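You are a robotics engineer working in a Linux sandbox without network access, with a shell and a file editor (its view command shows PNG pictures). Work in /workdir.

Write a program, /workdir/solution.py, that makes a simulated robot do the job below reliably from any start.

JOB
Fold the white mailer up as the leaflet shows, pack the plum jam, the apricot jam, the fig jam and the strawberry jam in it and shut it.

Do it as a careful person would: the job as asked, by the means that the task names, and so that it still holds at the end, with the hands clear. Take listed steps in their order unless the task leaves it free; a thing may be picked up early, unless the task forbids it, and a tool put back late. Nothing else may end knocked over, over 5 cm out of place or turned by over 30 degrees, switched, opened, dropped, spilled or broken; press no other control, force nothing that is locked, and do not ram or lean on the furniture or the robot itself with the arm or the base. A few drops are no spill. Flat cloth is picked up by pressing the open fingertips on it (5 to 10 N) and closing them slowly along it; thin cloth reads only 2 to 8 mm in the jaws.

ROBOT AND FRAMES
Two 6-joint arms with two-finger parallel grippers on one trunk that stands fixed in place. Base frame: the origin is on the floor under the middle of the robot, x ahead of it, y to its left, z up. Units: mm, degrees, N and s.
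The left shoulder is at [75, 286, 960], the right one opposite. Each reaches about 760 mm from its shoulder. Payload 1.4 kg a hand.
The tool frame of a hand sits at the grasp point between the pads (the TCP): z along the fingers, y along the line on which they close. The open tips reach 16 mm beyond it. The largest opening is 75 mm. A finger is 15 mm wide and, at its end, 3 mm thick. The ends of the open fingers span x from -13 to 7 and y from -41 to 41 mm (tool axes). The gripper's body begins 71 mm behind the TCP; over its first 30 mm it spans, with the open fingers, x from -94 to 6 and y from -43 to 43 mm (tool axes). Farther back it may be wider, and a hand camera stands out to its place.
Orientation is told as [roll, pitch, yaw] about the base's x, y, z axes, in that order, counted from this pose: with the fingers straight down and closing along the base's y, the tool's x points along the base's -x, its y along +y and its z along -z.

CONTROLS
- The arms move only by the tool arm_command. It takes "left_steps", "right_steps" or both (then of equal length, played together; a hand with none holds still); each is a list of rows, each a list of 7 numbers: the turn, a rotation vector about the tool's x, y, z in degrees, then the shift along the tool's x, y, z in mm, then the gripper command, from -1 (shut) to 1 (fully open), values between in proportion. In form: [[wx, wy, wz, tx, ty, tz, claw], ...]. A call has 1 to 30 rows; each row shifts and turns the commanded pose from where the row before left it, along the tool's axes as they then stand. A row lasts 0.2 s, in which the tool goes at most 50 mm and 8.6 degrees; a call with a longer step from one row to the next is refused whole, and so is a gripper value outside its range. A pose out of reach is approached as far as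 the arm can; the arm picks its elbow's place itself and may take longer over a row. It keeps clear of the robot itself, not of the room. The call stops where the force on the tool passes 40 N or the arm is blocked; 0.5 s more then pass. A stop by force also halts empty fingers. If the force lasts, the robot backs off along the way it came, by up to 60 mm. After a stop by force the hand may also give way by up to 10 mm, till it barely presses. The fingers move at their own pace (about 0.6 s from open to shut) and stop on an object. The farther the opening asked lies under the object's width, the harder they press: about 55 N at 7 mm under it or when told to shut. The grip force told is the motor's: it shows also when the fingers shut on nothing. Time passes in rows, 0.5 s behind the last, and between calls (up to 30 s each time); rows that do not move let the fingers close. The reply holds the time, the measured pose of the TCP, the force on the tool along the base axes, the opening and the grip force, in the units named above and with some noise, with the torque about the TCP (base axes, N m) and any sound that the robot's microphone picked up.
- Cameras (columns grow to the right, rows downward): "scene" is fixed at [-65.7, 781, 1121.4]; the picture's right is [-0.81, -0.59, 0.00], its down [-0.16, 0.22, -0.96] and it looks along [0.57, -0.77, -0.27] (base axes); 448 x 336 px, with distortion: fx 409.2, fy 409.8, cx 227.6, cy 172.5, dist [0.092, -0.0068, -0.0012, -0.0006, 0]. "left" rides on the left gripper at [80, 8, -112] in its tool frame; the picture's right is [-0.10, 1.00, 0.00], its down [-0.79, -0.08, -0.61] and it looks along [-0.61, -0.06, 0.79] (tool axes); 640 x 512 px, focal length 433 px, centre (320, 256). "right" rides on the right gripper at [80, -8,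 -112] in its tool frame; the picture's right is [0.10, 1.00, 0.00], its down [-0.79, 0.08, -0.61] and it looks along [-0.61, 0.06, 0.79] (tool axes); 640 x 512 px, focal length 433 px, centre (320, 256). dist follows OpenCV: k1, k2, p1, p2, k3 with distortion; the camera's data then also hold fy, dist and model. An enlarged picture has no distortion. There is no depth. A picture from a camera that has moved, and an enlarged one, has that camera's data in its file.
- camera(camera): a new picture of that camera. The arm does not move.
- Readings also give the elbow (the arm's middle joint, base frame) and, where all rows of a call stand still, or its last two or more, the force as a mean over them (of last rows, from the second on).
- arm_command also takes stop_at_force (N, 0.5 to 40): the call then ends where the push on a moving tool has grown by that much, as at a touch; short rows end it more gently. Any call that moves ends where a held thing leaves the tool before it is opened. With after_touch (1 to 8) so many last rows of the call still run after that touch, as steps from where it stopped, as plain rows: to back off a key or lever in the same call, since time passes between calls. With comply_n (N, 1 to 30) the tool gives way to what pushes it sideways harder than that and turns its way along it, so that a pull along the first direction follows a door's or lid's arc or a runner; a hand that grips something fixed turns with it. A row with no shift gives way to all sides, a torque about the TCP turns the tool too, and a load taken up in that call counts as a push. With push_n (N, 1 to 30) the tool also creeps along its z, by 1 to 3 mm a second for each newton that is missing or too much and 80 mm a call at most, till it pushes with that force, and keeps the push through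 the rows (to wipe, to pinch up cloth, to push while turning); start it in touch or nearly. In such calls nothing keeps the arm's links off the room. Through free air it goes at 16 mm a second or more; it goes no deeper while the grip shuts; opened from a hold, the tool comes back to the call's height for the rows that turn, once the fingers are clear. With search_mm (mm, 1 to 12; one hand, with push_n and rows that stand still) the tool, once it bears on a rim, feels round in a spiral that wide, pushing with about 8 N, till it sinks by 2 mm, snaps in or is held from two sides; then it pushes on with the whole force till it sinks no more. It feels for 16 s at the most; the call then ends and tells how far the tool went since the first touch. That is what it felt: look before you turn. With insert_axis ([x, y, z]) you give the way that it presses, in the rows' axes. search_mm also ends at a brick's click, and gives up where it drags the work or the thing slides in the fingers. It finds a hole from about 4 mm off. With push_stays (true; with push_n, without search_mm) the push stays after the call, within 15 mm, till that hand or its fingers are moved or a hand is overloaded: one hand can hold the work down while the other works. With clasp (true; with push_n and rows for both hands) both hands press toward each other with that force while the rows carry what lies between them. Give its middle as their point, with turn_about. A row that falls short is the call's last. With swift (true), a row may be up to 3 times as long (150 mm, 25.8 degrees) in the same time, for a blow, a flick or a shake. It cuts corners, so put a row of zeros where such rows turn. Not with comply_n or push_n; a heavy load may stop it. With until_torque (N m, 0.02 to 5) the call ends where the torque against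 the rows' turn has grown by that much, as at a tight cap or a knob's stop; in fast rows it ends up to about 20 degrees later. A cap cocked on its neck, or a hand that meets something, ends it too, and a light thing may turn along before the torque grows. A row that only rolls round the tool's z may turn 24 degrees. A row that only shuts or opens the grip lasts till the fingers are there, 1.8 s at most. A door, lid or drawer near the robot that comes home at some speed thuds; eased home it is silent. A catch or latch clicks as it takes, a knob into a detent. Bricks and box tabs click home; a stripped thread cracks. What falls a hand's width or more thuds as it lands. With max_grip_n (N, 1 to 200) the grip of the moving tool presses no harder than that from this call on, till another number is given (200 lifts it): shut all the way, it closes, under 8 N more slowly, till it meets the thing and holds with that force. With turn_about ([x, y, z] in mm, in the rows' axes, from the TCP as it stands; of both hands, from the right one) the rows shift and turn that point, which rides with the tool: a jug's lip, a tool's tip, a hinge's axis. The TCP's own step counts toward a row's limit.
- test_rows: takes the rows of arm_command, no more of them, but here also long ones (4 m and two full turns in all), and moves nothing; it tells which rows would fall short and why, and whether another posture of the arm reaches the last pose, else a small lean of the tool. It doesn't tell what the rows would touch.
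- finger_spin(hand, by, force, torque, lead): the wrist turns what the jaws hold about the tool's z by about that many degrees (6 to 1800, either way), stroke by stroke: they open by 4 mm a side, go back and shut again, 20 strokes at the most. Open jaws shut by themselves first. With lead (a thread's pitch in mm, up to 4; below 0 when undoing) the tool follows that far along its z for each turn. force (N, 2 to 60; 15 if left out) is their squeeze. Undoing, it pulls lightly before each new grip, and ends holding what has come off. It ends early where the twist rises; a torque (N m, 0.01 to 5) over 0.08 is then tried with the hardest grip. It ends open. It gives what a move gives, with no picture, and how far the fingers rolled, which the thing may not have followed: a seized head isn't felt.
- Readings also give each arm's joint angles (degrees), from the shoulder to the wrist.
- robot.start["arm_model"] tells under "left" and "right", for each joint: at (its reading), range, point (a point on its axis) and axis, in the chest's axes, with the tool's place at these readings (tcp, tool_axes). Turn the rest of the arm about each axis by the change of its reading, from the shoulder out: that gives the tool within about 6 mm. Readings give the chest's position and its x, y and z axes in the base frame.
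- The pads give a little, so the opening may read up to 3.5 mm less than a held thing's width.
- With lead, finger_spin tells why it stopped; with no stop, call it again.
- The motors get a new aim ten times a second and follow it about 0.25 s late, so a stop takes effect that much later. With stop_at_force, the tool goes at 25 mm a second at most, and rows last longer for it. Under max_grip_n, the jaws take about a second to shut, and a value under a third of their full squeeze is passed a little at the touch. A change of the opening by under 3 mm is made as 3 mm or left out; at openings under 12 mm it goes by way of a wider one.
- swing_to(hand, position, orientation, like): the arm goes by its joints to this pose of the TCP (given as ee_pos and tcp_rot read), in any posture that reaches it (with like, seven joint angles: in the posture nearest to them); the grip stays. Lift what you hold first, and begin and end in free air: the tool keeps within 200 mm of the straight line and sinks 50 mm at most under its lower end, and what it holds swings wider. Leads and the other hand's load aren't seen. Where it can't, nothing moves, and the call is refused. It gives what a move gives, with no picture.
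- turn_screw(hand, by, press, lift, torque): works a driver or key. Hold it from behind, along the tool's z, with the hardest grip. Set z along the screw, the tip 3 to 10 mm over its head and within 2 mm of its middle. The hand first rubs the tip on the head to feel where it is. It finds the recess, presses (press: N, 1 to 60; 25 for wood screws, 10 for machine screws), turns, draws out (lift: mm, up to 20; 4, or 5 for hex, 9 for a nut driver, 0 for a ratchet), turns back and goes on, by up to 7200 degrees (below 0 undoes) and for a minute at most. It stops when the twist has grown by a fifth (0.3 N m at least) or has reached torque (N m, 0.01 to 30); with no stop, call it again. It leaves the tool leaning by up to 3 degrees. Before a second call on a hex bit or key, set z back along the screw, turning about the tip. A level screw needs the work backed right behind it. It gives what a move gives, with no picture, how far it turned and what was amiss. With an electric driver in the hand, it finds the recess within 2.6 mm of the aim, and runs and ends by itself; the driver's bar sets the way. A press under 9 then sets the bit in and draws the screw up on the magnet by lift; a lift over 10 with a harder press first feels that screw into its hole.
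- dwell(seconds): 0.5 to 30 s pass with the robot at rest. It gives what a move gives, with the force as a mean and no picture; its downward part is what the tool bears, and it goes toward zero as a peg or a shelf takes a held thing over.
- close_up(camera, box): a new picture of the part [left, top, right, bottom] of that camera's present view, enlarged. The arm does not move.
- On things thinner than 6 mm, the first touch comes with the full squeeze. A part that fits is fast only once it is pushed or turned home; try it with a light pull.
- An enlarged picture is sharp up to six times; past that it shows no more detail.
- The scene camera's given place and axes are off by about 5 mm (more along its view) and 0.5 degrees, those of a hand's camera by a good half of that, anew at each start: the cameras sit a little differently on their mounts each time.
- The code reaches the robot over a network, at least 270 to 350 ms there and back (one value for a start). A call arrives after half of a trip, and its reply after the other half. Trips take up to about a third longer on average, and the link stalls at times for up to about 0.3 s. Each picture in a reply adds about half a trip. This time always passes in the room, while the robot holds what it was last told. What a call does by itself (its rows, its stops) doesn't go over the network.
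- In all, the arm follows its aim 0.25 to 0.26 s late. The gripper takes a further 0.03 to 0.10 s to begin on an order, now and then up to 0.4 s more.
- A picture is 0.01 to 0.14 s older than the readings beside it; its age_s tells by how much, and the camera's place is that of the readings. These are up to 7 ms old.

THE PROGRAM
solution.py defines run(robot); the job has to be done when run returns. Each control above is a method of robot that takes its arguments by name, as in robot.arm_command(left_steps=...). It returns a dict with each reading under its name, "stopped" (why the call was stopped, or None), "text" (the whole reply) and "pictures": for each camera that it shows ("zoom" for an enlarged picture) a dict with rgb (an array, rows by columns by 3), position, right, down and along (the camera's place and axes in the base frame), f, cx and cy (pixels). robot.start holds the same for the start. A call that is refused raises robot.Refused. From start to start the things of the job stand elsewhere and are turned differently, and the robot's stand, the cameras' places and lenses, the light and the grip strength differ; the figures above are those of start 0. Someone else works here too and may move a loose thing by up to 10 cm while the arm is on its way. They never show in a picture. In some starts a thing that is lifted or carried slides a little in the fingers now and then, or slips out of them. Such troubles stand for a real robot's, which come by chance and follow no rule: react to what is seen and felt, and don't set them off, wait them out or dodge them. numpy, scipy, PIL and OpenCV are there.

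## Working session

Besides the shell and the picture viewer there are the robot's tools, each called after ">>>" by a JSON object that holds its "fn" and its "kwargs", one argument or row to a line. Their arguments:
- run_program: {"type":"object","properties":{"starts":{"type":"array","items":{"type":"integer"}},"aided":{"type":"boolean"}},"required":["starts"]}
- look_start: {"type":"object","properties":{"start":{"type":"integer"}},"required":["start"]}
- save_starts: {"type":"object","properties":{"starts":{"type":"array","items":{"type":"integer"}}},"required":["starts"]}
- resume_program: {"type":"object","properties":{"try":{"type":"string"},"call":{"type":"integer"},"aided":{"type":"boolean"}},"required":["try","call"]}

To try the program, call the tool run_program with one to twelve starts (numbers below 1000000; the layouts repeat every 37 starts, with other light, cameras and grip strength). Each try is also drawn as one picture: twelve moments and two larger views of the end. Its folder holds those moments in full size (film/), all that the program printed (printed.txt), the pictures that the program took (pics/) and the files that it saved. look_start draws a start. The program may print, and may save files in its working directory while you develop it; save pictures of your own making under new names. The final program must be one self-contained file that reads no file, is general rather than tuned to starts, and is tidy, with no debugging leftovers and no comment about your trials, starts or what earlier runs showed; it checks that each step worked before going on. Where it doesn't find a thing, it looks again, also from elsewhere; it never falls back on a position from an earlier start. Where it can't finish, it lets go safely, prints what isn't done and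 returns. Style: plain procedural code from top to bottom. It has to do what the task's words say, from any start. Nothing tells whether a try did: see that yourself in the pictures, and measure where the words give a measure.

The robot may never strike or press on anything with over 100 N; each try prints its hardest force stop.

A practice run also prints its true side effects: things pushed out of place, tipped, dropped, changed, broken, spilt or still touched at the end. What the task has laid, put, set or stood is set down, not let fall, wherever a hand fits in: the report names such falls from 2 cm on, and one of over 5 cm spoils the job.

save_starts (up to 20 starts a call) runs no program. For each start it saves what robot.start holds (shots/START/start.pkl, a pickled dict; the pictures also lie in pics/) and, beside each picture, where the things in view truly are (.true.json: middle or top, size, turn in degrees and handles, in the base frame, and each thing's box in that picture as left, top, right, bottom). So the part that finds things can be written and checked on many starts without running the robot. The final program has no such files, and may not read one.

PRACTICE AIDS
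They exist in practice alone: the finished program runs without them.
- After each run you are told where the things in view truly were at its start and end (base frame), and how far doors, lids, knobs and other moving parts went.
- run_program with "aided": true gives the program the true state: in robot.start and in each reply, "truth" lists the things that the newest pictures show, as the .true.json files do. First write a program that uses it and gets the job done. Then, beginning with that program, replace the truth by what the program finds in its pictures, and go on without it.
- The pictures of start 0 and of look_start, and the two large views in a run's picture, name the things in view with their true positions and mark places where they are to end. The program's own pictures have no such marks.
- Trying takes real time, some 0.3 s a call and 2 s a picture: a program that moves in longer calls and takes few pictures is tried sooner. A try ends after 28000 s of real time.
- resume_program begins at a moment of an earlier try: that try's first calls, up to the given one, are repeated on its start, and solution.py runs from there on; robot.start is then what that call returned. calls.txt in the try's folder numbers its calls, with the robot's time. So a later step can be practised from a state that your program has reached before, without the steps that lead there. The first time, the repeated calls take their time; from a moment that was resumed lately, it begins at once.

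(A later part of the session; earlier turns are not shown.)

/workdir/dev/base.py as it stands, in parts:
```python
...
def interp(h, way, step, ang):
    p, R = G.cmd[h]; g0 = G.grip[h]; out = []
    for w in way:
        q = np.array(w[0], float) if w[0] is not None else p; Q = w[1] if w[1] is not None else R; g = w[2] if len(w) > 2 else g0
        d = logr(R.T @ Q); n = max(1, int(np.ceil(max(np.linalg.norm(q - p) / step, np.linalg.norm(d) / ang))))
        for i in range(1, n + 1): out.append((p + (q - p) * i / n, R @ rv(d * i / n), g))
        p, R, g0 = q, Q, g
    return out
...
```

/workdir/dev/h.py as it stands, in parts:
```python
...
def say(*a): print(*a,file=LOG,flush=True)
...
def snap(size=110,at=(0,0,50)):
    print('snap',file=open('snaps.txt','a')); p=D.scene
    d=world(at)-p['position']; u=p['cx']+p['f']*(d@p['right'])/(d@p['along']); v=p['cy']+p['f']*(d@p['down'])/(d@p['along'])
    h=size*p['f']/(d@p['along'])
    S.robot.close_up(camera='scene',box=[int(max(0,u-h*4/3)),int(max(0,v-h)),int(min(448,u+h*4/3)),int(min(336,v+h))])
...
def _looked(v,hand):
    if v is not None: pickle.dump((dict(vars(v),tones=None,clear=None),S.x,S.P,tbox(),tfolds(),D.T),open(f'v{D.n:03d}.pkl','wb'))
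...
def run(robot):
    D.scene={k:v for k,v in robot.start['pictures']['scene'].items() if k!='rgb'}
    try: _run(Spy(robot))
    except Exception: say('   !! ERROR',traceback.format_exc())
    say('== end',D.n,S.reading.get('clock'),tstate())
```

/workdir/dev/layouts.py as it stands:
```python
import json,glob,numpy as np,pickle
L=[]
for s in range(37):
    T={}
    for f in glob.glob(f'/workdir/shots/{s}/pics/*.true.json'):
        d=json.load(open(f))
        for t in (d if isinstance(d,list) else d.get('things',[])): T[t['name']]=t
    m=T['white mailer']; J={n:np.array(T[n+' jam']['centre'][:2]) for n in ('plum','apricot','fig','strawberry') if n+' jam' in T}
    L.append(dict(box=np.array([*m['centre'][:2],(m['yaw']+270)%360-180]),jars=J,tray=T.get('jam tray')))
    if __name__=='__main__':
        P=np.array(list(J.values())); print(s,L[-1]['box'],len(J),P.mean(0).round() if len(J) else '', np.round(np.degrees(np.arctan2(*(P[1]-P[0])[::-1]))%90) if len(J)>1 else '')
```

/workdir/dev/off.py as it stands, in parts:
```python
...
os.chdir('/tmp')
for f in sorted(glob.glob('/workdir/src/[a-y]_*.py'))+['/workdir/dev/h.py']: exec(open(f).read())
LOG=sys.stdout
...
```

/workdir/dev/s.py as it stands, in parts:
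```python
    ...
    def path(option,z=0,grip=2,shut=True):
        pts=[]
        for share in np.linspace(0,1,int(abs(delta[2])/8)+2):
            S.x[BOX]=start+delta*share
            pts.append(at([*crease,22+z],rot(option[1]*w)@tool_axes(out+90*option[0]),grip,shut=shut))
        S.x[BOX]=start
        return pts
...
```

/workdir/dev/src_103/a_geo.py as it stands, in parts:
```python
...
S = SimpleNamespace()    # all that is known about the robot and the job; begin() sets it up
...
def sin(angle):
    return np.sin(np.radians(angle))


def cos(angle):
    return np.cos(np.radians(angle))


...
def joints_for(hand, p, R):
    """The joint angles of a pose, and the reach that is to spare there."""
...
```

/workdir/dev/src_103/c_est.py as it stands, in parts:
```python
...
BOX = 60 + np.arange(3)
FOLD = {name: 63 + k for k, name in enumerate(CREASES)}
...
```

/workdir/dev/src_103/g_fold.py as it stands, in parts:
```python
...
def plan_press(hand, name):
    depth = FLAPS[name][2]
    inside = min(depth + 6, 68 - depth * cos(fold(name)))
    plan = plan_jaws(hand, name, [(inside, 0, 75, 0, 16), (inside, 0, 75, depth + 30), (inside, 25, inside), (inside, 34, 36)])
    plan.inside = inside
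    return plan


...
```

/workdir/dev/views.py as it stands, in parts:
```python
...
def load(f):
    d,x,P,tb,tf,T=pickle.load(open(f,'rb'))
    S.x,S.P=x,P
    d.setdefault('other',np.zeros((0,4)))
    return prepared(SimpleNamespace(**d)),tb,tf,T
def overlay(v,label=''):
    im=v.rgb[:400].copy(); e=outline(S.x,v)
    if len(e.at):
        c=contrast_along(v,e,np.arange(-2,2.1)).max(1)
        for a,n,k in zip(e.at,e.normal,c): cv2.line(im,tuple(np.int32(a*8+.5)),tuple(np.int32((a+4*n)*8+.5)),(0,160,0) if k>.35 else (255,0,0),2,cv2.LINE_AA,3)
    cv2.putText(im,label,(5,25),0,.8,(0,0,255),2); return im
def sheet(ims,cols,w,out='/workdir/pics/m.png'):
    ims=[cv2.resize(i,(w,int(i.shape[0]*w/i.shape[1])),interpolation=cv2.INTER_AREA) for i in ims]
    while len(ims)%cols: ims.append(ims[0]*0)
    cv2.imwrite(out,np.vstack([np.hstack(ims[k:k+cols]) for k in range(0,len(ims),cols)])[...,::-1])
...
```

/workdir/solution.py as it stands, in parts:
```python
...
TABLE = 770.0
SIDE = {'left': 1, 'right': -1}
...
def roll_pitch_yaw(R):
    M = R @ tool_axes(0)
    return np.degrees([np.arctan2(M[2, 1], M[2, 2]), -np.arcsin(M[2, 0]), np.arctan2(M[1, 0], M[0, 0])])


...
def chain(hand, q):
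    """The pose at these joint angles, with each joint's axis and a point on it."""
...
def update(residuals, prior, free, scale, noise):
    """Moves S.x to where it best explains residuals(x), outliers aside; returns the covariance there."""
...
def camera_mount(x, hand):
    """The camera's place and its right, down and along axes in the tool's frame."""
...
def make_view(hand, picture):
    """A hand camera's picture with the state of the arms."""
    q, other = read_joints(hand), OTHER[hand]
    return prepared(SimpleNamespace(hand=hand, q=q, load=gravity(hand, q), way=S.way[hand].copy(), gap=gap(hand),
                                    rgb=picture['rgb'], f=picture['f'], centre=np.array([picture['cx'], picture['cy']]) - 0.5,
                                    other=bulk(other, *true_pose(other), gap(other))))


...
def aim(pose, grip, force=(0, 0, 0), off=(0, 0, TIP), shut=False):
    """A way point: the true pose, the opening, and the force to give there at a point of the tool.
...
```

```bash
cd /workdir && cat > /tmp/dbg5.py <<'EOF'
import sys; sys.path.insert(0,'/workdir/dev')
from views import *
ims=[]
for f in '081_start46/v116 089_start111/v119 089_start120/v127 093_start157/v122 102_start194/v115 102_start211/v144'.split():
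    v,tb,tf,T=load(f'/workdir/runs/{f}.pkl')
    for k,a in tf.items(): S.x[FOLD[k]]=a
    ims.append(overlay(v,f+' q2=%.0f'%v.q[2]))
sheet(ims,3,520)
EOF
python3 /tmp/dbg5.py; for f in 102_start194:115 093_start157:122 102_start211:144; do grep -B6 -A3 "fit ${f#*:} " runs/${f%:*}/log.txt | cut -c1-170; echo; done
```

```text
== 108 t291 fold_flap l 11 [1, 10] wR [337. 194.  13.]
  . 109  l [184. -92.  75.] F [-3.  2. -1.] g 75.0 0 wL=89 wR=27 B[351. 186.  11.]
  fit 110 l [0.95]  moved [-4.  6. -0.] off [-8.  2.  2.]
  . 112  l [178. -66.  10.] F [-1. -4. 17.] g 36.7 0 wL=89 wR=105 B[350. 187.  11.]
  . 113  l [180. -57.  -0.] F [-1. -3. 14.] g 6.2 0 wL=89 wR=141 B[350. 187.  11.]
  . 114  l [ 209. -106.   93.] F [-1.  1. -1.] g 75.0 0 wL=89 wR=75 B[351. 187.  12.]
  fit 115 l [0.0, 0.29, 0.39] FAILED moved [0. 0. 0.] off [-8.  1.  1.] wR=77~30/75
  fit 117 l [0.84]  moved [10. -9.  0.] off [-20.   7.   1.] wR=77~1/75?
== 117 t324 press_flap l 13 [1, 10] wR [331. 194.  13.]
  . 118  l [194. -62.  31.] F [-4.  1. -0.] g 75.0 0 wL=89 wR=75 B[351. 187.  12.]

== 115 t308 fold_flap l 11 [1, 10] wR [336. 191.  13.]
  . 116  l [185. -93.  75.] F [-4.  2.  0.] g 75.0 0 wL=89 wR=24 B[351. 184.  11.]
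  fit 117 l [0.98]  moved [-6.  4. -1.] off [-9.  1.  3.]
  . 119  l [178. -66.  15.] F [ 0. -4. 19.] g 46.5 8 wL=89 wR=79 B[346. 190.  13.]
  . 120  l [180. -54.   2.] F [ 1.  0. 15.] g 7.0 23 wL=89 wR=159 B[355. 179.   9.]
  . 121  l [191. -96.  91.] F [-3.  2.  0.] g 74.9 0 wL=89 wR=87 B[359. 176.   9.]
  fit 122 l [0.0, 0.32, 0.29] FAILED moved [0. 0. 0.] off [-17.   9.   5.] wR=77~30/87
  fit 124 l [0.92]  moved [-0. -2. -1.] off [-19.   9.   2.] wR=89~1/87?
== 124 t340 press_flap l 13 [1, 10] wR [340. 185.  11.]
  . 125  l [191. -60.  73.] F [-4.  2. -0.] g 74.9 0 wL=89 wR=87 B[359. 176.   9.]

== 137 t364 fold_flap l 13 [1, 10] wR [335. 196.  12.]
  . 138  l [187. -91.  77.] F [-4.  3.  0.] g 74.9 0 wL=95 wR=28 B[345. 186.  11.]
  fit 139 l [0.96]  moved [-6.  6. -1.] off [-4.  5.  1.]
  . 141  l [182. -62.   9.] F [ 0. -4. 15.] g 37.1 0 wL=95 wR=108 B[342. 191.  11.]
  . 142  l [183. -54.  -2.] F [-1. -4. 12.] g 5.9 0 wL=95 wR=144 B[342. 191.  11.]
  . 143  l [185. -91.  89.] F [-2.  1. -0.] g 74.5 0 wL=95 wR=77 B[342. 191.  11.]
  fit 144 l [0.98]  moved [-3. -6.  0.] off [0. 3. 2.] wR=78~1/77
== 144 t390 press_flap l 13 [1, 10] wR [342. 194.  13.]
  . 145  l [187. -56.  83.] F [ 4. -2.  1.] g 74.5 0 wL=95 wR=77 B[342. 191.  11.]
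  fit 146 l [0.94]  moved [-1. -1.  1.] off [1. 5. 2.]
```

View /workdir/pics/m.png

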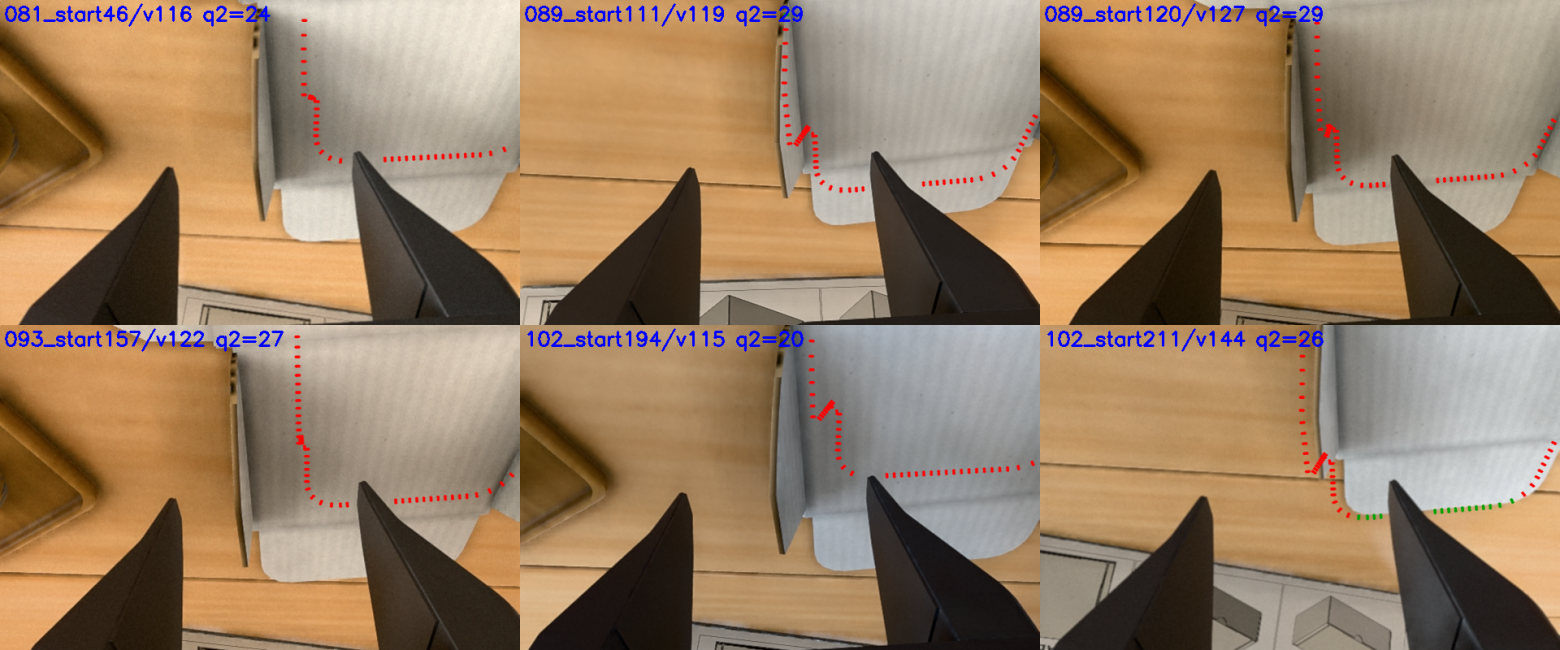

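```bash
cd /workdir && cat dev/dry.py; head -60 runs/103_start231/calls.txt | awk '{printf "%s:%s ", $1,substr($4,1,3)} END{print ""}'
```

```text
"""dry run on the layouts against a fake robot that goes where it is told"""
import sys,os,time,numpy as np
sys.path.insert(0,'/workdir/dev')
from layouts import L
from scipy.spatial.transform import Rotation as Ro
src=open('/workdir/solution.py').read(); os.chdir('/tmp'); exec(src)
LOG=open('/dev/null','w') if not os.environ.get('V') else sys.stdout
st=checkpoint=lambda *a,**k: None
class Fake:
    Refused=KeyError
    def __init__(s):
        s.start=dict(text='',pictures=dict(scene={}),left_ee_pos=[266,68,984],right_ee_pos=[238,-486,983])
        for h in SIDE: s.start.update({h+'_tcp_rot':[0,0,0],h+'_finger_gap':75,h+'_contact_force':[0,0,0],h+'_ft_torque':[0,0,0],h+'_finger_force':8})
        s.t=0
    def arm_command(s,**k):
        s.t+=1.1+.2*max([len(v) for v in k.values() if isinstance(v,list)]+[0])
        r=dict(s.start,stopped=None,text='click',clock=s.t)
        for h in SIDE:
            a=S.aim[h]; r[h+'_ee_pos']=a.p; r[h+'_tcp_rot']=Ro.from_matrix(a.R@tool_axes(0)).as_euler('xyz',degrees=True); r[h+'_finger_gap']=a.grip
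        return r
    swing_to=arm_command
look=lambda h: None
def see(v):
    for n,k in FOLD.items(): expect(k,fold(n),0)
    return True
lids_in=lambda v,m,*a,**k: [np.array(m[:2],float)]
lid_near=lambda v,p: p.copy()
def find_jars():
    if S.pushed:
        az=(np.degrees(np.arctan2(S.tray[1][1,0],S.tray[1][0,0]))+75)%90-75; S.jars=[j+30*heading(az)[:2] for j in S.jars]; OUT.append(f'PUSH{az:.0f}')
def look_round():
    l=L[K]; S.x[BOX]=l['box']; c=card_points(S.x)[:,0]; S.edge=EDGE.get(K,c.min()+float(os.environ.get('E',30))); S.far=max(c.max()+25,S.edge+445); S.jars=list(l['jars'].values()); find_tray()
EDGE={0: 236, 1: 186, 2: 286, 3: 286, 4: 336, 5: 286, 6: 286, 7: 236, 8: 336, 9: 286, 10: 236, 11: 286, 12: 186, 13: 336, 14: 186, 15: 236, 16: 336, 17: 336, 18: 186, 19: 236, 20: 336, 21: 336, 22: 336, 23: 286, 24: 236, 25: 236, 26: 236, 27: 336, 28: 336, 29: 286, 30: 336, 31: 336, 32: 336, 33: 286, 34: 286, 35: 286, 36: 286}
OUT=[]
def note(n):
    def f(*a,**k):
        p=[x for x in a if isinstance(x,SimpleNamespace)]
        if n in('drag','slide'): OUT.append('>'+'s'*(n=='slide')+','.join(f'{v:.0f}' for v in a[0]))
        elif n=='recover': OUT.append('RECOVER')
        elif p and p[0].score<5: OUT.append(f"{n[:6]}{p[0].hand[0]}{nm(a[1]) if len(a)>1 else ''}:{p[0].score:.0f}")
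    return f
check_lid=lambda: None
for n in 'slide drag lift_flap fold_flap press_flap hold_down grip_wall fold_ear roll_over recover'.split(): _wrap(n,note(n))
_wrap('plan_jar',None,lambda r,*a: r.score<5 and OUT.append(f'jar:{r.score:.0f}'))
_wrap('shut_lid',lambda *a: OUT.append(f'lid:{plan_lid().score:.0f}'),lambda *a: expect(FOLD['lid'],90,0))
def _dr(ways,step=30,*a,**k):
    W={h:between(S.aim[h],p,step) for h,p in ways.items()}
    for h,P in W.items():
        o=OTHER[h]
        for i,p in enumerate(P[::2]):
            b=bulks(h,[p]); ob=bulks(o,[W[o][min(2*i,len(W[o])-1)] if o in W else S.aim[o]])
            d=(cdist(b[:,:3],ob[:,:3])-b[:,3:]-ob[:,3]).min(); t=(to_things(b[:,:3])-b[:,3]).min()
            if d<34 or t<-3:
                OUT.append(f"[{[f.name for f in traceback.extract_stack() if f.name not in('g','<lambda>','_dr','move','stroke')][-1]} {h[0]} {'hands' if d<34 else 'thing'}]") if True else 0; break
_wrap('drive',_dr)
for K in map(int,sys.argv[1:] if __name__=='__main__' else []):
    OUT.clear(); t=time.time(); f=Fake(); run(f)
    print(K,f'e{S.edge:.0f} f{S.far:.0f} t{f.t:.0f} cpu{time.time()-t:.0f}',*[o for i,o in enumerate(OUT) if i==0 or o!=OUT[i-1] or o[0]=='>'],flush=True)
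1:arm 2:swi 3:arm 4:swi 5:cam 6:arm 7:cam 8:arm 9:cam 10:arm 11:cam 12:arm 13:cam 14:arm 15:cam 16:arm 17:cam 18:arm 19:cam 20:arm 21:cam 22:arm 23:cam 24:arm 25:arm 26:arm 27:cam 28:arm 29:cam 30:arm 31:cam 32:arm 33:cam 34:arm 35:cam 36:arm 37:cam 38:arm 39:arm 40:arm 41:arm 42:cam 43:arm 44:cam 45:arm 46:arm 47:arm 48:cam 49:arm 50:cam 51:arm 52:cam 53:arm 54:cam 55:arm 56:cam 57:arm 58:arm 59:cam 60:arm 
```

```bash
cd /workdir && cat > dev/replay.py <<'EOF'
"""replay.py run_dir : runs the program (with harness) on the recorded hand pictures; the arm goes where it is told"""
import sys,os,glob,json,pickle,numpy as np
from PIL import Image
from scipy.spatial.transform import Rotation as Ro
RUN=os.path.abspath(sys.argv[1]); SRC=sys.argv[2] if len(sys.argv)>2 else RUN+'/solution.py'
src=open(SRC).read()+open('/workdir/dev/h.py').read(); os.makedirs('/tmp/replay',exist_ok=True); os.chdir('/tmp/replay'); exec(src)
JS=[j for j in sorted(glob.glob(RUN+'/pics/*.json')) if not j.endswith('scene.json') and '/000_' not in j]
def cam(j):
    d=json.load(open(j)); A=np.column_stack([d['right'],d['down'],d['along']]); u,_,vt=np.linalg.svd(A); return d,np.array(d['position']),u@vt
class Done(BaseException): pass
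class Fake:
    Refused=KeyError
    def __init__(s):
        s.start=dict(text='',stopped=None,pictures=dict(scene={})); s.t=0
        S.x=np.zeros(90); s.mount={h:camera_mount(S.x,h) for h in SIDE}
        if os.environ.get('MOUNT'):
            for h in SIDE:
                v=next(v for v in (pickle.load(open(f,'rb'))[0] for f in sorted(glob.glob(os.environ['MOUNT']+'/v*.pkl'))) if v['hand']==h)
                _,c,A=cam([j for j in sorted(glob.glob(os.environ['MOUNT']+f'/pics/*_{h}.json')) if '/000_' not in j][0]); p,R=chain(h,v['q'])[:2]; s.mount[h]=(R.T@(c-p),R.T@A)
        for h in SIDE:
            s.start.update({h+'_finger_gap':75,h+'_contact_force':[0,0,0],h+'_ft_torque':[0,0,0],h+'_finger_force':8}); s.put(s.start,h,RUN+f'/pics/000_{h}.json')
        s.last=s.start
    def put(s,r,h,j):
        d,c,A=cam(j); R=A@s.mount[h][1].T; r[h+'_ee_pos']=c-R@s.mount[h][0]; r[h+'_tcp_rot']=roll_pitch_yaw(R); return d
    def arm_command(s,**k):
        r=dict(s.last,text='click')
        for h in SIDE:
            if h+'_steps' in k:
                p,R=S.command[h]; r[h+'_ee_pos']=p; r[h+'_tcp_rot']=roll_pitch_yaw(R); r[h+'_finger_gap']=S.aim[h].grip
                if S.aim[h].p[2]>TABLE+60 and JS and JS[0].endswith(h+'.json'):
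                    t=dict(r); s.put(t,h,JS[0])
                    if np.linalg.norm(t[h+'_ee_pos']-p)<45: r=t
        s.last=r; return r
    def swing_to(s,**k): return s.last
    def camera(s,camera):
        if not JS: raise Done
        j=JS.pop(0); r=dict(s.last); d=s.put(r,camera,j); off=np.linalg.norm(r[camera+'_ee_pos']-S.command[camera][0])
        say('  pic',os.path.basename(j),'off plan',round(off),'' if j.endswith(camera+'.json') else 'OTHER HAND')
        s.last=r; return dict(r,pictures={camera:dict(d,rgb=np.array(Image.open(j[:-4]+'png').convert('RGB')))})
_look=look
def look(hand):
    r=S.robot.camera(camera=hand); S.reading=r; v=make_view(hand,r['pictures'][hand]); _looked(v,hand); return v
try: run(Fake())
except Done: pass
EOF
MOUNT=/workdir/runs/104_start231 timeout 500 python3 dev/replay.py runs/103_start231; grep -v '^  \.' /tmp/replay/log.txt | cut -c1-180 | tail -52
```

```text
  fit 66 l [0.95]  moved [-3. -1. -2.] wL=24~1/nan?
== 66 t0 fold_flap l 12 [-1, -30] wL [451. 332.  16.]
   !! 67 click
  pic 089_left.json off plan 2 
  fit 68 l [0.98]  moved [ 1. -1.  0.]
   !! 69 click
   !! 70 click
   !! 71 click
   !! 72 click
  pic 097_left.json off plan 5 
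  fit 73 l [1.0]  moved [ 3.  5. -1.] wL=77~1/nan?
== 73 t0 drag [350 195  12] [448. 328.  16.]
   !! 74 click
  pic 100_left.json off plan 4 
  fit 75 l [1.0]  moved [ 0. -2. -0.]
   !! 76 click
   !! 77 click
   !! 78 click
   !! 79 click
  pic 106_left.json off plan 5 
  fit 80 l [1.0]  moved [4. 1. 2.]
== 80 t0 press_flap l 13 [-1, -10] wL [346. 195.  11.]
   !! 81 click
  pic 108_left.json off plan 3 
  fit 82 l [0.97]  moved [-5.  2.  0.]
   !! 83 click
   !! UPSET 83 a way point is out of reach in ['until', 'stroke', 'press_flap', 'move', 'drive']
== 83 t0 recover [352. 193.  12.]
   !! 84 click
   !! 85 click
  pic 113_left.json off plan 2 
  fit 86 l [0.95]  moved [ 7. -2. -0.] wL=76~1/nan?
== 86 t0 press_flap l 13 [-1, -10] wL [344. 194.  11.]
   !! 87 click
  pic 116_left.json off plan 5 
  fit 88 l [0.98]  moved [-7.  0.  0.]
   !! 89 click
   !! UPSET 89 a way point is out of reach in ['until', 'stroke', 'press_flap', 'move', 'drive']
== 89 t0 recover [351. 195.  12.]
   !! 90 click
   !! 91 click
  pic 121_left.json off plan 3 
  fit 92 l [0.94]  moved [ 7. -1. -0.] wL=76~1/nan?
== 92 t0 press_flap l 13 [-1, -10] wL [344. 194.  11.]
   !! 93 click
  pic 123_left.json off plan 4 
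  fit 94 l [0.98]  moved [-6.  0.  0.]
   !! 95 click
   !! UPSET 95 a way point is out of reach in ['until', 'stroke', 'press_flap', 'move', 'drive']
== 95 t0 recover [351. 194.  12.]
   !! 96 click
   !! 97 click
```

```bash
cd /workdir && cat > /tmp/dbg6.py <<'EOF'
import sys,pickle; sys.path.insert(0,'/workdir/dev')
from views import *
np.set_printoptions(precision=0,suppress=True,linewidth=200)
a,b=pickle.load(open('/tmp/replay/cp_92.pkl','rb')); vars(S).update(a)
plan=plan_press('left',('wing',1)); print(plan.score,plan.option,plan.inside)
S.x[BOX]=[351,194,12]
J,depth,inside=plan.point,51.8,plan.inside
arc = [J(inside,0,75,depth+30),J(inside,3,75,0,16),J(inside, 12, inside + 8, 0, 18), J(inside, 25, inside + 2, 0, 20)]
for angle in np.linspace(125, 168, 9):
    radius = np.interp(angle, [125, 170], [0.6 * inside, depth - 11])
    du, dz = inside + radius * cos(angle) + 2 * sin(angle), radius * sin(angle) - 2 * cos(angle) - 1.4
    arc.append(J(inside, np.degrees(np.arctan2(dz, du)), np.hypot(du, dz) - 1, 0, 24, share=angle <= 140)); print(round(np.degrees(np.arctan2(dz, du))),round(np.hypot(du, dz) - 1),end=' | ')
print()
for p in arc+[J(inside, 30, 35, 0, 14), J(inside, 25, inside, 0, 6), J(inside, 8, 75, 2), J(inside - 5, 0, 75, depth + 35)]: print(*joints_for('left',p.p,p.R))
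for k in [(inside, 25, inside), (inside, 34, 36)]: p=J(*k); print('key',*joints_for('left',p.p,p.R))
EOF
python3 /tmp/dbg6.py; cat > solution.py <<'EOF'
def run(robot):
    print(robot.start['text'])
EOF
```

```text
13.333333333333334 (-1, -10) 55.09420974305664
35 45 | 37 42 | 38 39 | 39 35 | 39 32 | 38 28 | 37 24 | 34 21 | 29 17 | 
[ 1. 46. 65. 60. 92. 13.] 50.14881385639757
[ 2. 51. 73. 47. 95. 13.] 67.2102096490458
[  6.  55.  66.  53. 104.  16.] 53.49028507202456
[ 11.  62.  54.  64. 117.  21.] 31.07244277572653
[ 15.  74.  35.  79. 126.  26.] 8.779597408474899
[ 15.  76.  30.  82. 127.  27.] 5.461666049075859
[ 16.  79.  25.  85. 128.  27.] 2.5652471187781885
[ 16.  83.  18.  89. 129.  28.] 0.29692101810303484
[ 16.  85.  14.  91. 129.  28.] -1.048075593933845
[ 16.  85.  14.  91. 128.  28.] -1.0368665996089703
[ 16.  82.  21.  87. 127.  28.] 0.9799267868249899
[ 15.  76.  31.  80. 125.  27.] 5.98635975274334
[ 14.  70.  42.  72. 121.  25.] 15.425036630927707
[ 14.  69.  44.  71. 121.  24.] 17.613601214148787
[ 11.  62.  54.  64. 117.  21.] 30.720200960922682
[  4.  53.  70.  50. 100.  14.] 60.49329385461249
[ 0. 45. 64. 61. 92. 12.] 49.50086176967176
key [ 11.  62.  54.  64. 117.  21.] 30.720200960922682
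key [ 15.  73.  36.  77. 125.  26.] 9.835220540189653
```

>>> {"fn": "resume_program", "kwargs": {
  "try": "103_start231",
  "call": 100
}}

```text
start 231: the program ran to its end; ended at 270 s after 0 calls; force stops 1, the hardest at 69 N; side effects: none; picture: runs/105_start231/film.png
truly, at the start (base frame, mm): white mailer middle [473.0, 316.0, 771.0], turned -74.0 degrees; plum jam middle [544.0, -131.0, 799.0], turned 47.0 degrees; white mailer inside top [477.0, 317.0, 773.0], turned -74.0 degrees; apricot jam middle [609.0, -85.0, 799.0], turned 23.0 degrees; fig jam middle [564.0, -20.0, 799.0], turned 47.0 degrees; strawberry jam middle [498.0, -65.0, 799.0], turned 23.0 degrees; white mailer right front ear middle [420.0, 185.0, 771.0], turned to -0.0 degrees (shut 90.0, open 0.0); white mailer front wall middle [388.0, 291.0, 771.0], turned to 0.0 degrees (shut 90.0, open 0.0); white mailer right outer wall middle [507.0, 201.0, 771.0], turned to -0.0 degrees (shut 90.0, open 0.0); white mailer right wall top middle [517.0, 167.0, 771.0], turned to -0.0 degrees (shut 90.0, open 0.0); white mailer left front ear middle [358.0, 397.0, 771.0], turned to -0.0 degrees (shut 90.0, open 0.0); white mailer right inner wall middle [526.0, 134.0, 771.0], turned to 0.0 degrees (shut 90.0, open 0.0); white mailer left outer wall middle [439.0, 431.0, 771.0], turned to -0.0 degrees (shut 90.0, open 0.0); white mailer right back ear middle [588.0, 235.0, 771.0], turned to -0.0 degrees (shut 90.0, open 0.0); white mailer back wall middle [559.0, 341.0, 771.0], turned to -0.0 degrees (shut 90.0, open 0.0); white mailer left wall top middle [430.0, 464.0, 771.0], turned to -0.0 degrees (shut 90.0, open 0.0)
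truly, at the end (base frame, mm): white mailer middle [390.0, 199.0, 772.0], turned -81.0 degrees; plum jam middle [544.0, -131.0, 799.0], turned 47.0 degrees; white mailer inside top [394.0, 199.0, 773.0], turned -81.0 degrees; apricot jam middle [609.0, -85.0, 799.0], turned 23.0 degrees; fig jam middle [564.0, -20.0, 799.0], turned 47.0 degrees; strawberry jam middle [498.0, -65.0, 799.0], turned 23.0 degrees; white mailer left lid wing middle [552.0, 306.0, 795.0], turned to 79.7 degrees (shut 90.0, open 0.0); white mailer lid middle [564.0, 226.0, 772.0], turned to -0.1 degrees (shut 90.0, open 0.0); white mailer tuck flap middle [647.0, 239.0, 772.0], turned to 0.6 degrees (shut 90.0, open 0.0); white mailer back wall middle [478.0, 212.0, 772.0], turned to 0.1 degrees (shut 90.0, open 0.0); white mailer right lid wing middle [580.0, 127.0, 772.0], turned to 0.7 degrees (shut 90.0, open 0.0); white mailer left back ear middle [460.0, 321.0, 772.0], turned to 0.5 degrees (shut 90.0, open 0.0); white mailer right back ear middle [494.0, 103.0, 772.0], turned to 0.1 degrees (shut 90.0, open 0.0); white mailer left outer wall middle [372.0, 317.0, 772.0], turned to -0.1 degrees (shut 90.0, open 0.0); white mailer left wall top middle [366.0, 352.0, 771.0], turned to 0.0 degrees (shut 90.0, open 0.0); white mailer right outer wall middle [409.0, 80.0, 772.0], turned to 0.2 degrees (shut 90.0, open 0.0)
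truly, parts that move: white mailer right front ear turns from 90 (shut) to 0 (open) degrees: -0 at the start, -0 to 0.2 on the way, 0.2 at the end; white mailer front wall turns from 90 (shut) to 0 (open) degrees: 0 at the start, 0 to 0 on the way, -0 at the end; white mailer right outer wall turns from 90 (shut) to 0 (open) degrees: -0 at the start, -0.1 to 0.2 on the way, 0.2 at the end; white mailer right wall top turns from 90 (shut) to 0 (open) degrees: -0 at the start, -0 to -0 on the way, -0 at the end; white mailer left front ear turns from 90 (shut) to 0 (open) degrees: -0 at the start, -0 to 0.1 on the way, 0.1 at the end; white mailer right inner wall turns from 90 (shut) to 0 (open) degrees: 0 at the start, 0 to 0 on the way, 0 at the end; white mailer left outer wall turns from 90 (shut) to 0 (open) degrees: -0 at the start, -0.1 to 0.3 on the way, -0.1 at the end; white mailer right back ear turns from 90 (shut) to 0 (open) degrees: -0 at the start, -0 to 0.1 on the way, 0.1 at the end
clock: 269.4
left_ee_pos: [562.6, 243.6, 810.3]
left_tcp_rot: [50.8, -18.5, -5.0]
left_contact_force: [-0.6, 1.2, -0.6]
left_mean force: [-0.61, 0.74, -1.35]
left_ft_torque: [-0.01, 0.06, -0.03]
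left_finger_gap: 46.2
left_finger_force: 0.2
left_joint angles: [20.3, 87.8, 0.0, 9.6, 83.7, 143.1, 24.7]
left_elbow: [325.9, 201.0, 970.0]
right_ee_pos: [292.2, -480.5, 980.0]
right_tcp_rot: [-0.5, -2.5, -10.2]
right_contact_force: [0.7, -0.1, -0.3]
right_mean force: [0.31, -0.05, -0.01]
right_ft_torque: [0.06, 0.01, 0.02]
right_finger_gap: 75.0
right_finger_force: 0.0
right_joint angles: [-34.6, 11.2, 0.0, 92.0, 74.4, 89.5, -24.4]
right_elbow: [119.2, -339.9, 1219.0]
left joints allow a turn about the tool's z of: [0.0, 0.0]
chest position: [-0.0, -0.1, 960.1]
chest axes: [[1.0, 0.0, 0.0], [0.0, 1.0, 0.0], [0.0, 0.0, 1.0]]
stops so far: 1, the hardest at 69 N
```

>>> {"fn": "resume_program", "kwargs": {
  "try": "103_start231",
  "call": 102
}}

```text
start 231: the program ran to its end; ended at 277 s after 0 calls; force stops 0; side effects: none; picture: runs/106_start231/film.png
truly, at the start (base frame, mm): white mailer middle [473.0, 316.0, 771.0], turned -74.0 degrees; plum jam middle [544.0, -131.0, 799.0], turned 47.0 degrees; white mailer inside top [477.0, 317.0, 773.0], turned -74.0 degrees; apricot jam middle [609.0, -85.0, 799.0], turned 23.0 degrees; fig jam middle [564.0, -20.0, 799.0], turned 47.0 degrees; strawberry jam middle [498.0, -65.0, 799.0], turned 23.0 degrees; white mailer right front ear middle [420.0, 185.0, 771.0], turned to -0.0 degrees (shut 90.0, open 0.0); white mailer front wall middle [388.0, 291.0, 771.0], turned to 0.0 degrees (shut 90.0, open 0.0); white mailer right outer wall middle [507.0, 201.0, 771.0], turned to -0.0 degrees (shut 90.0, open 0.0); white mailer right wall top middle [517.0, 167.0, 771.0], turned to -0.0 degrees (shut 90.0, open 0.0); white mailer left front ear middle [358.0, 397.0, 771.0], turned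 to -0.0 degrees (shut 90.0, open 0.0); white mailer right inner wall middle [526.0, 134.0, 771.0], turned to 0.0 degrees (shut 90.0, open 0.0); white mailer left outer wall middle [439.0, 431.0, 771.0], turned to -0.0 degrees (shut 90.0, open 0.0); white mailer right back ear middle [588.0, 235.0, 771.0], turned to -0.0 degrees (shut 90.0, open 0.0); white mailer back wall middle [559.0, 341.0, 771.0], turned to -0.0 degrees (shut 90.0, open 0.0); white mailer left wall top middle [430.0, 464.0, 771.0], turned to -0.0 degrees (shut 90.0, open 0.0)
truly, at the end (base frame, mm): white mailer middle [390.0, 199.0, 772.0], turned -81.0 degrees; plum jam middle [544.0, -131.0, 799.0], turned 47.0 degrees; white mailer inside top [394.0, 199.0, 773.0], turned -81.0 degrees; apricot jam middle [609.0, -85.0, 799.0], turned 23.0 degrees; fig jam middle [564.0, -20.0, 799.0], turned 47.0 degrees; strawberry jam middle [498.0, -65.0, 799.0], turned 23.0 degrees; white mailer right lid wing middle [580.0, 127.0, 772.0], turned to 0.7 degrees (shut 90.0, open 0.0); white mailer lid middle [564.0, 226.0, 772.0], turned to -0.1 degrees (shut 90.0, open 0.0); white mailer right back ear middle [494.0, 103.0, 772.0], turned to 0.1 degrees (shut 90.0, open 0.0); white mailer back wall middle [478.0, 212.0, 772.0], turned to 0.1 degrees (shut 90.0, open 0.0); white mailer left lid wing middle [552.0, 306.0, 795.0], turned to 79.7 degrees (shut 90.0, open 0.0); white mailer tuck flap middle [647.0, 239.0, 772.0], turned to 0.6 degrees (shut 90.0, open 0.0); white mailer right outer wall middle [409.0, 80.0, 772.0], turned to 0.2 degrees (shut 90.0, open 0.0); white mailer right wall top middle [414.0, 46.0, 772.0], turned to 0.3 degrees (shut 90.0, open 0.0); white mailer left back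 ear middle [460.0, 321.0, 772.0], turned to 0.5 degrees (shut 90.0, open 0.0); white mailer right inner wall middle [419.0, 12.0, 772.0], turned to 0.2 degrees (shut 90.0, open 0.0)
truly, parts that move: white mailer right front ear turns from 90 (shut) to 0 (open) degrees: -0 at the start, -0 to -0 on the way, -0 at the end; white mailer front wall turns from 90 (shut) to 0 (open) degrees: 0 at the start, 0 to 0 on the way, 0 at the end; white mailer right outer wall turns from 90 (shut) to 0 (open) degrees: -0 at the start, -0 to 0.2 on the way, 0.2 at the end; white mailer right wall top turns from 90 (shut) to 0 (open) degrees: -0 at the start, -0 to 0.3 on the way, 0.3 at the end; white mailer left front ear turns from 90 (shut) to 0 (open) degrees: -0 at the start, -0 to -0 on the way, -0 at the end; white mailer right inner wall turns from 90 (shut) to 0 (open) degrees: 0 at the start, 0 to 0.2 on the way, 0.2 at the end; white mailer left outer wall turns from 90 (shut) to 0 (open) degrees: -0 at the start, -0.1 to -0 on the way, -0.1 at the end; white mailer right back ear turns from 90 (shut) to 0 (open) degrees: -0 at the start, -0 to 0.1 on the way, 0.1 at the end
clock: 276.8
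left_ee_pos: [559.1, 143.9, 957.5]
left_tcp_rot: [1.5, -21.8, -16.0]
left_contact_force: [-0.7, 0.6, -0.1]
left_ft_torque: [-0.02, 0.01, -0.02]
left_finger_gap: 75.0
left_finger_force: 0.1
left_joint angles: [17.9, 68.7, 0.0, 1.1, 88.6, 92.2, 1.7]
left_elbow: [313.2, 217.9, 1055.8]
left hand out of reach, approached as far as the arm can: row 1 (row 1: joint 3, 4 at its end (1 is at the shoulder); short by 20.0 mm and 1.0 degrees)
right_ee_pos: [292.1, -480.6, 979.8]
right_tcp_rot: [-0.5, -2.5, -10.2]
right_contact_force: [0.4, -0.4, 0.3]
right_ft_torque: [0.03, 0.0, -0.02]
right_finger_gap: 75.0
right_finger_force: 0.1
right_joint angles: [-34.6, 11.2, 0.0, 92.0, 74.4, 89.5, -24.4]
right_elbow: [119.0, -340.1, 1219.3]
left joints allow a turn about the tool's z of: [0.0, 0.0]
chest position: [-0.0, -0.1, 960.1]
chest axes: [[1.0, 0.0, 0.0], [0.0, 1.0, 0.0], [0.0, 0.0, 1.0]]
stops so far: 2, the hardest at 69 N
```

```bash
cd /workdir && cat src/*.py > solution.py
```

```text
(no output)
```

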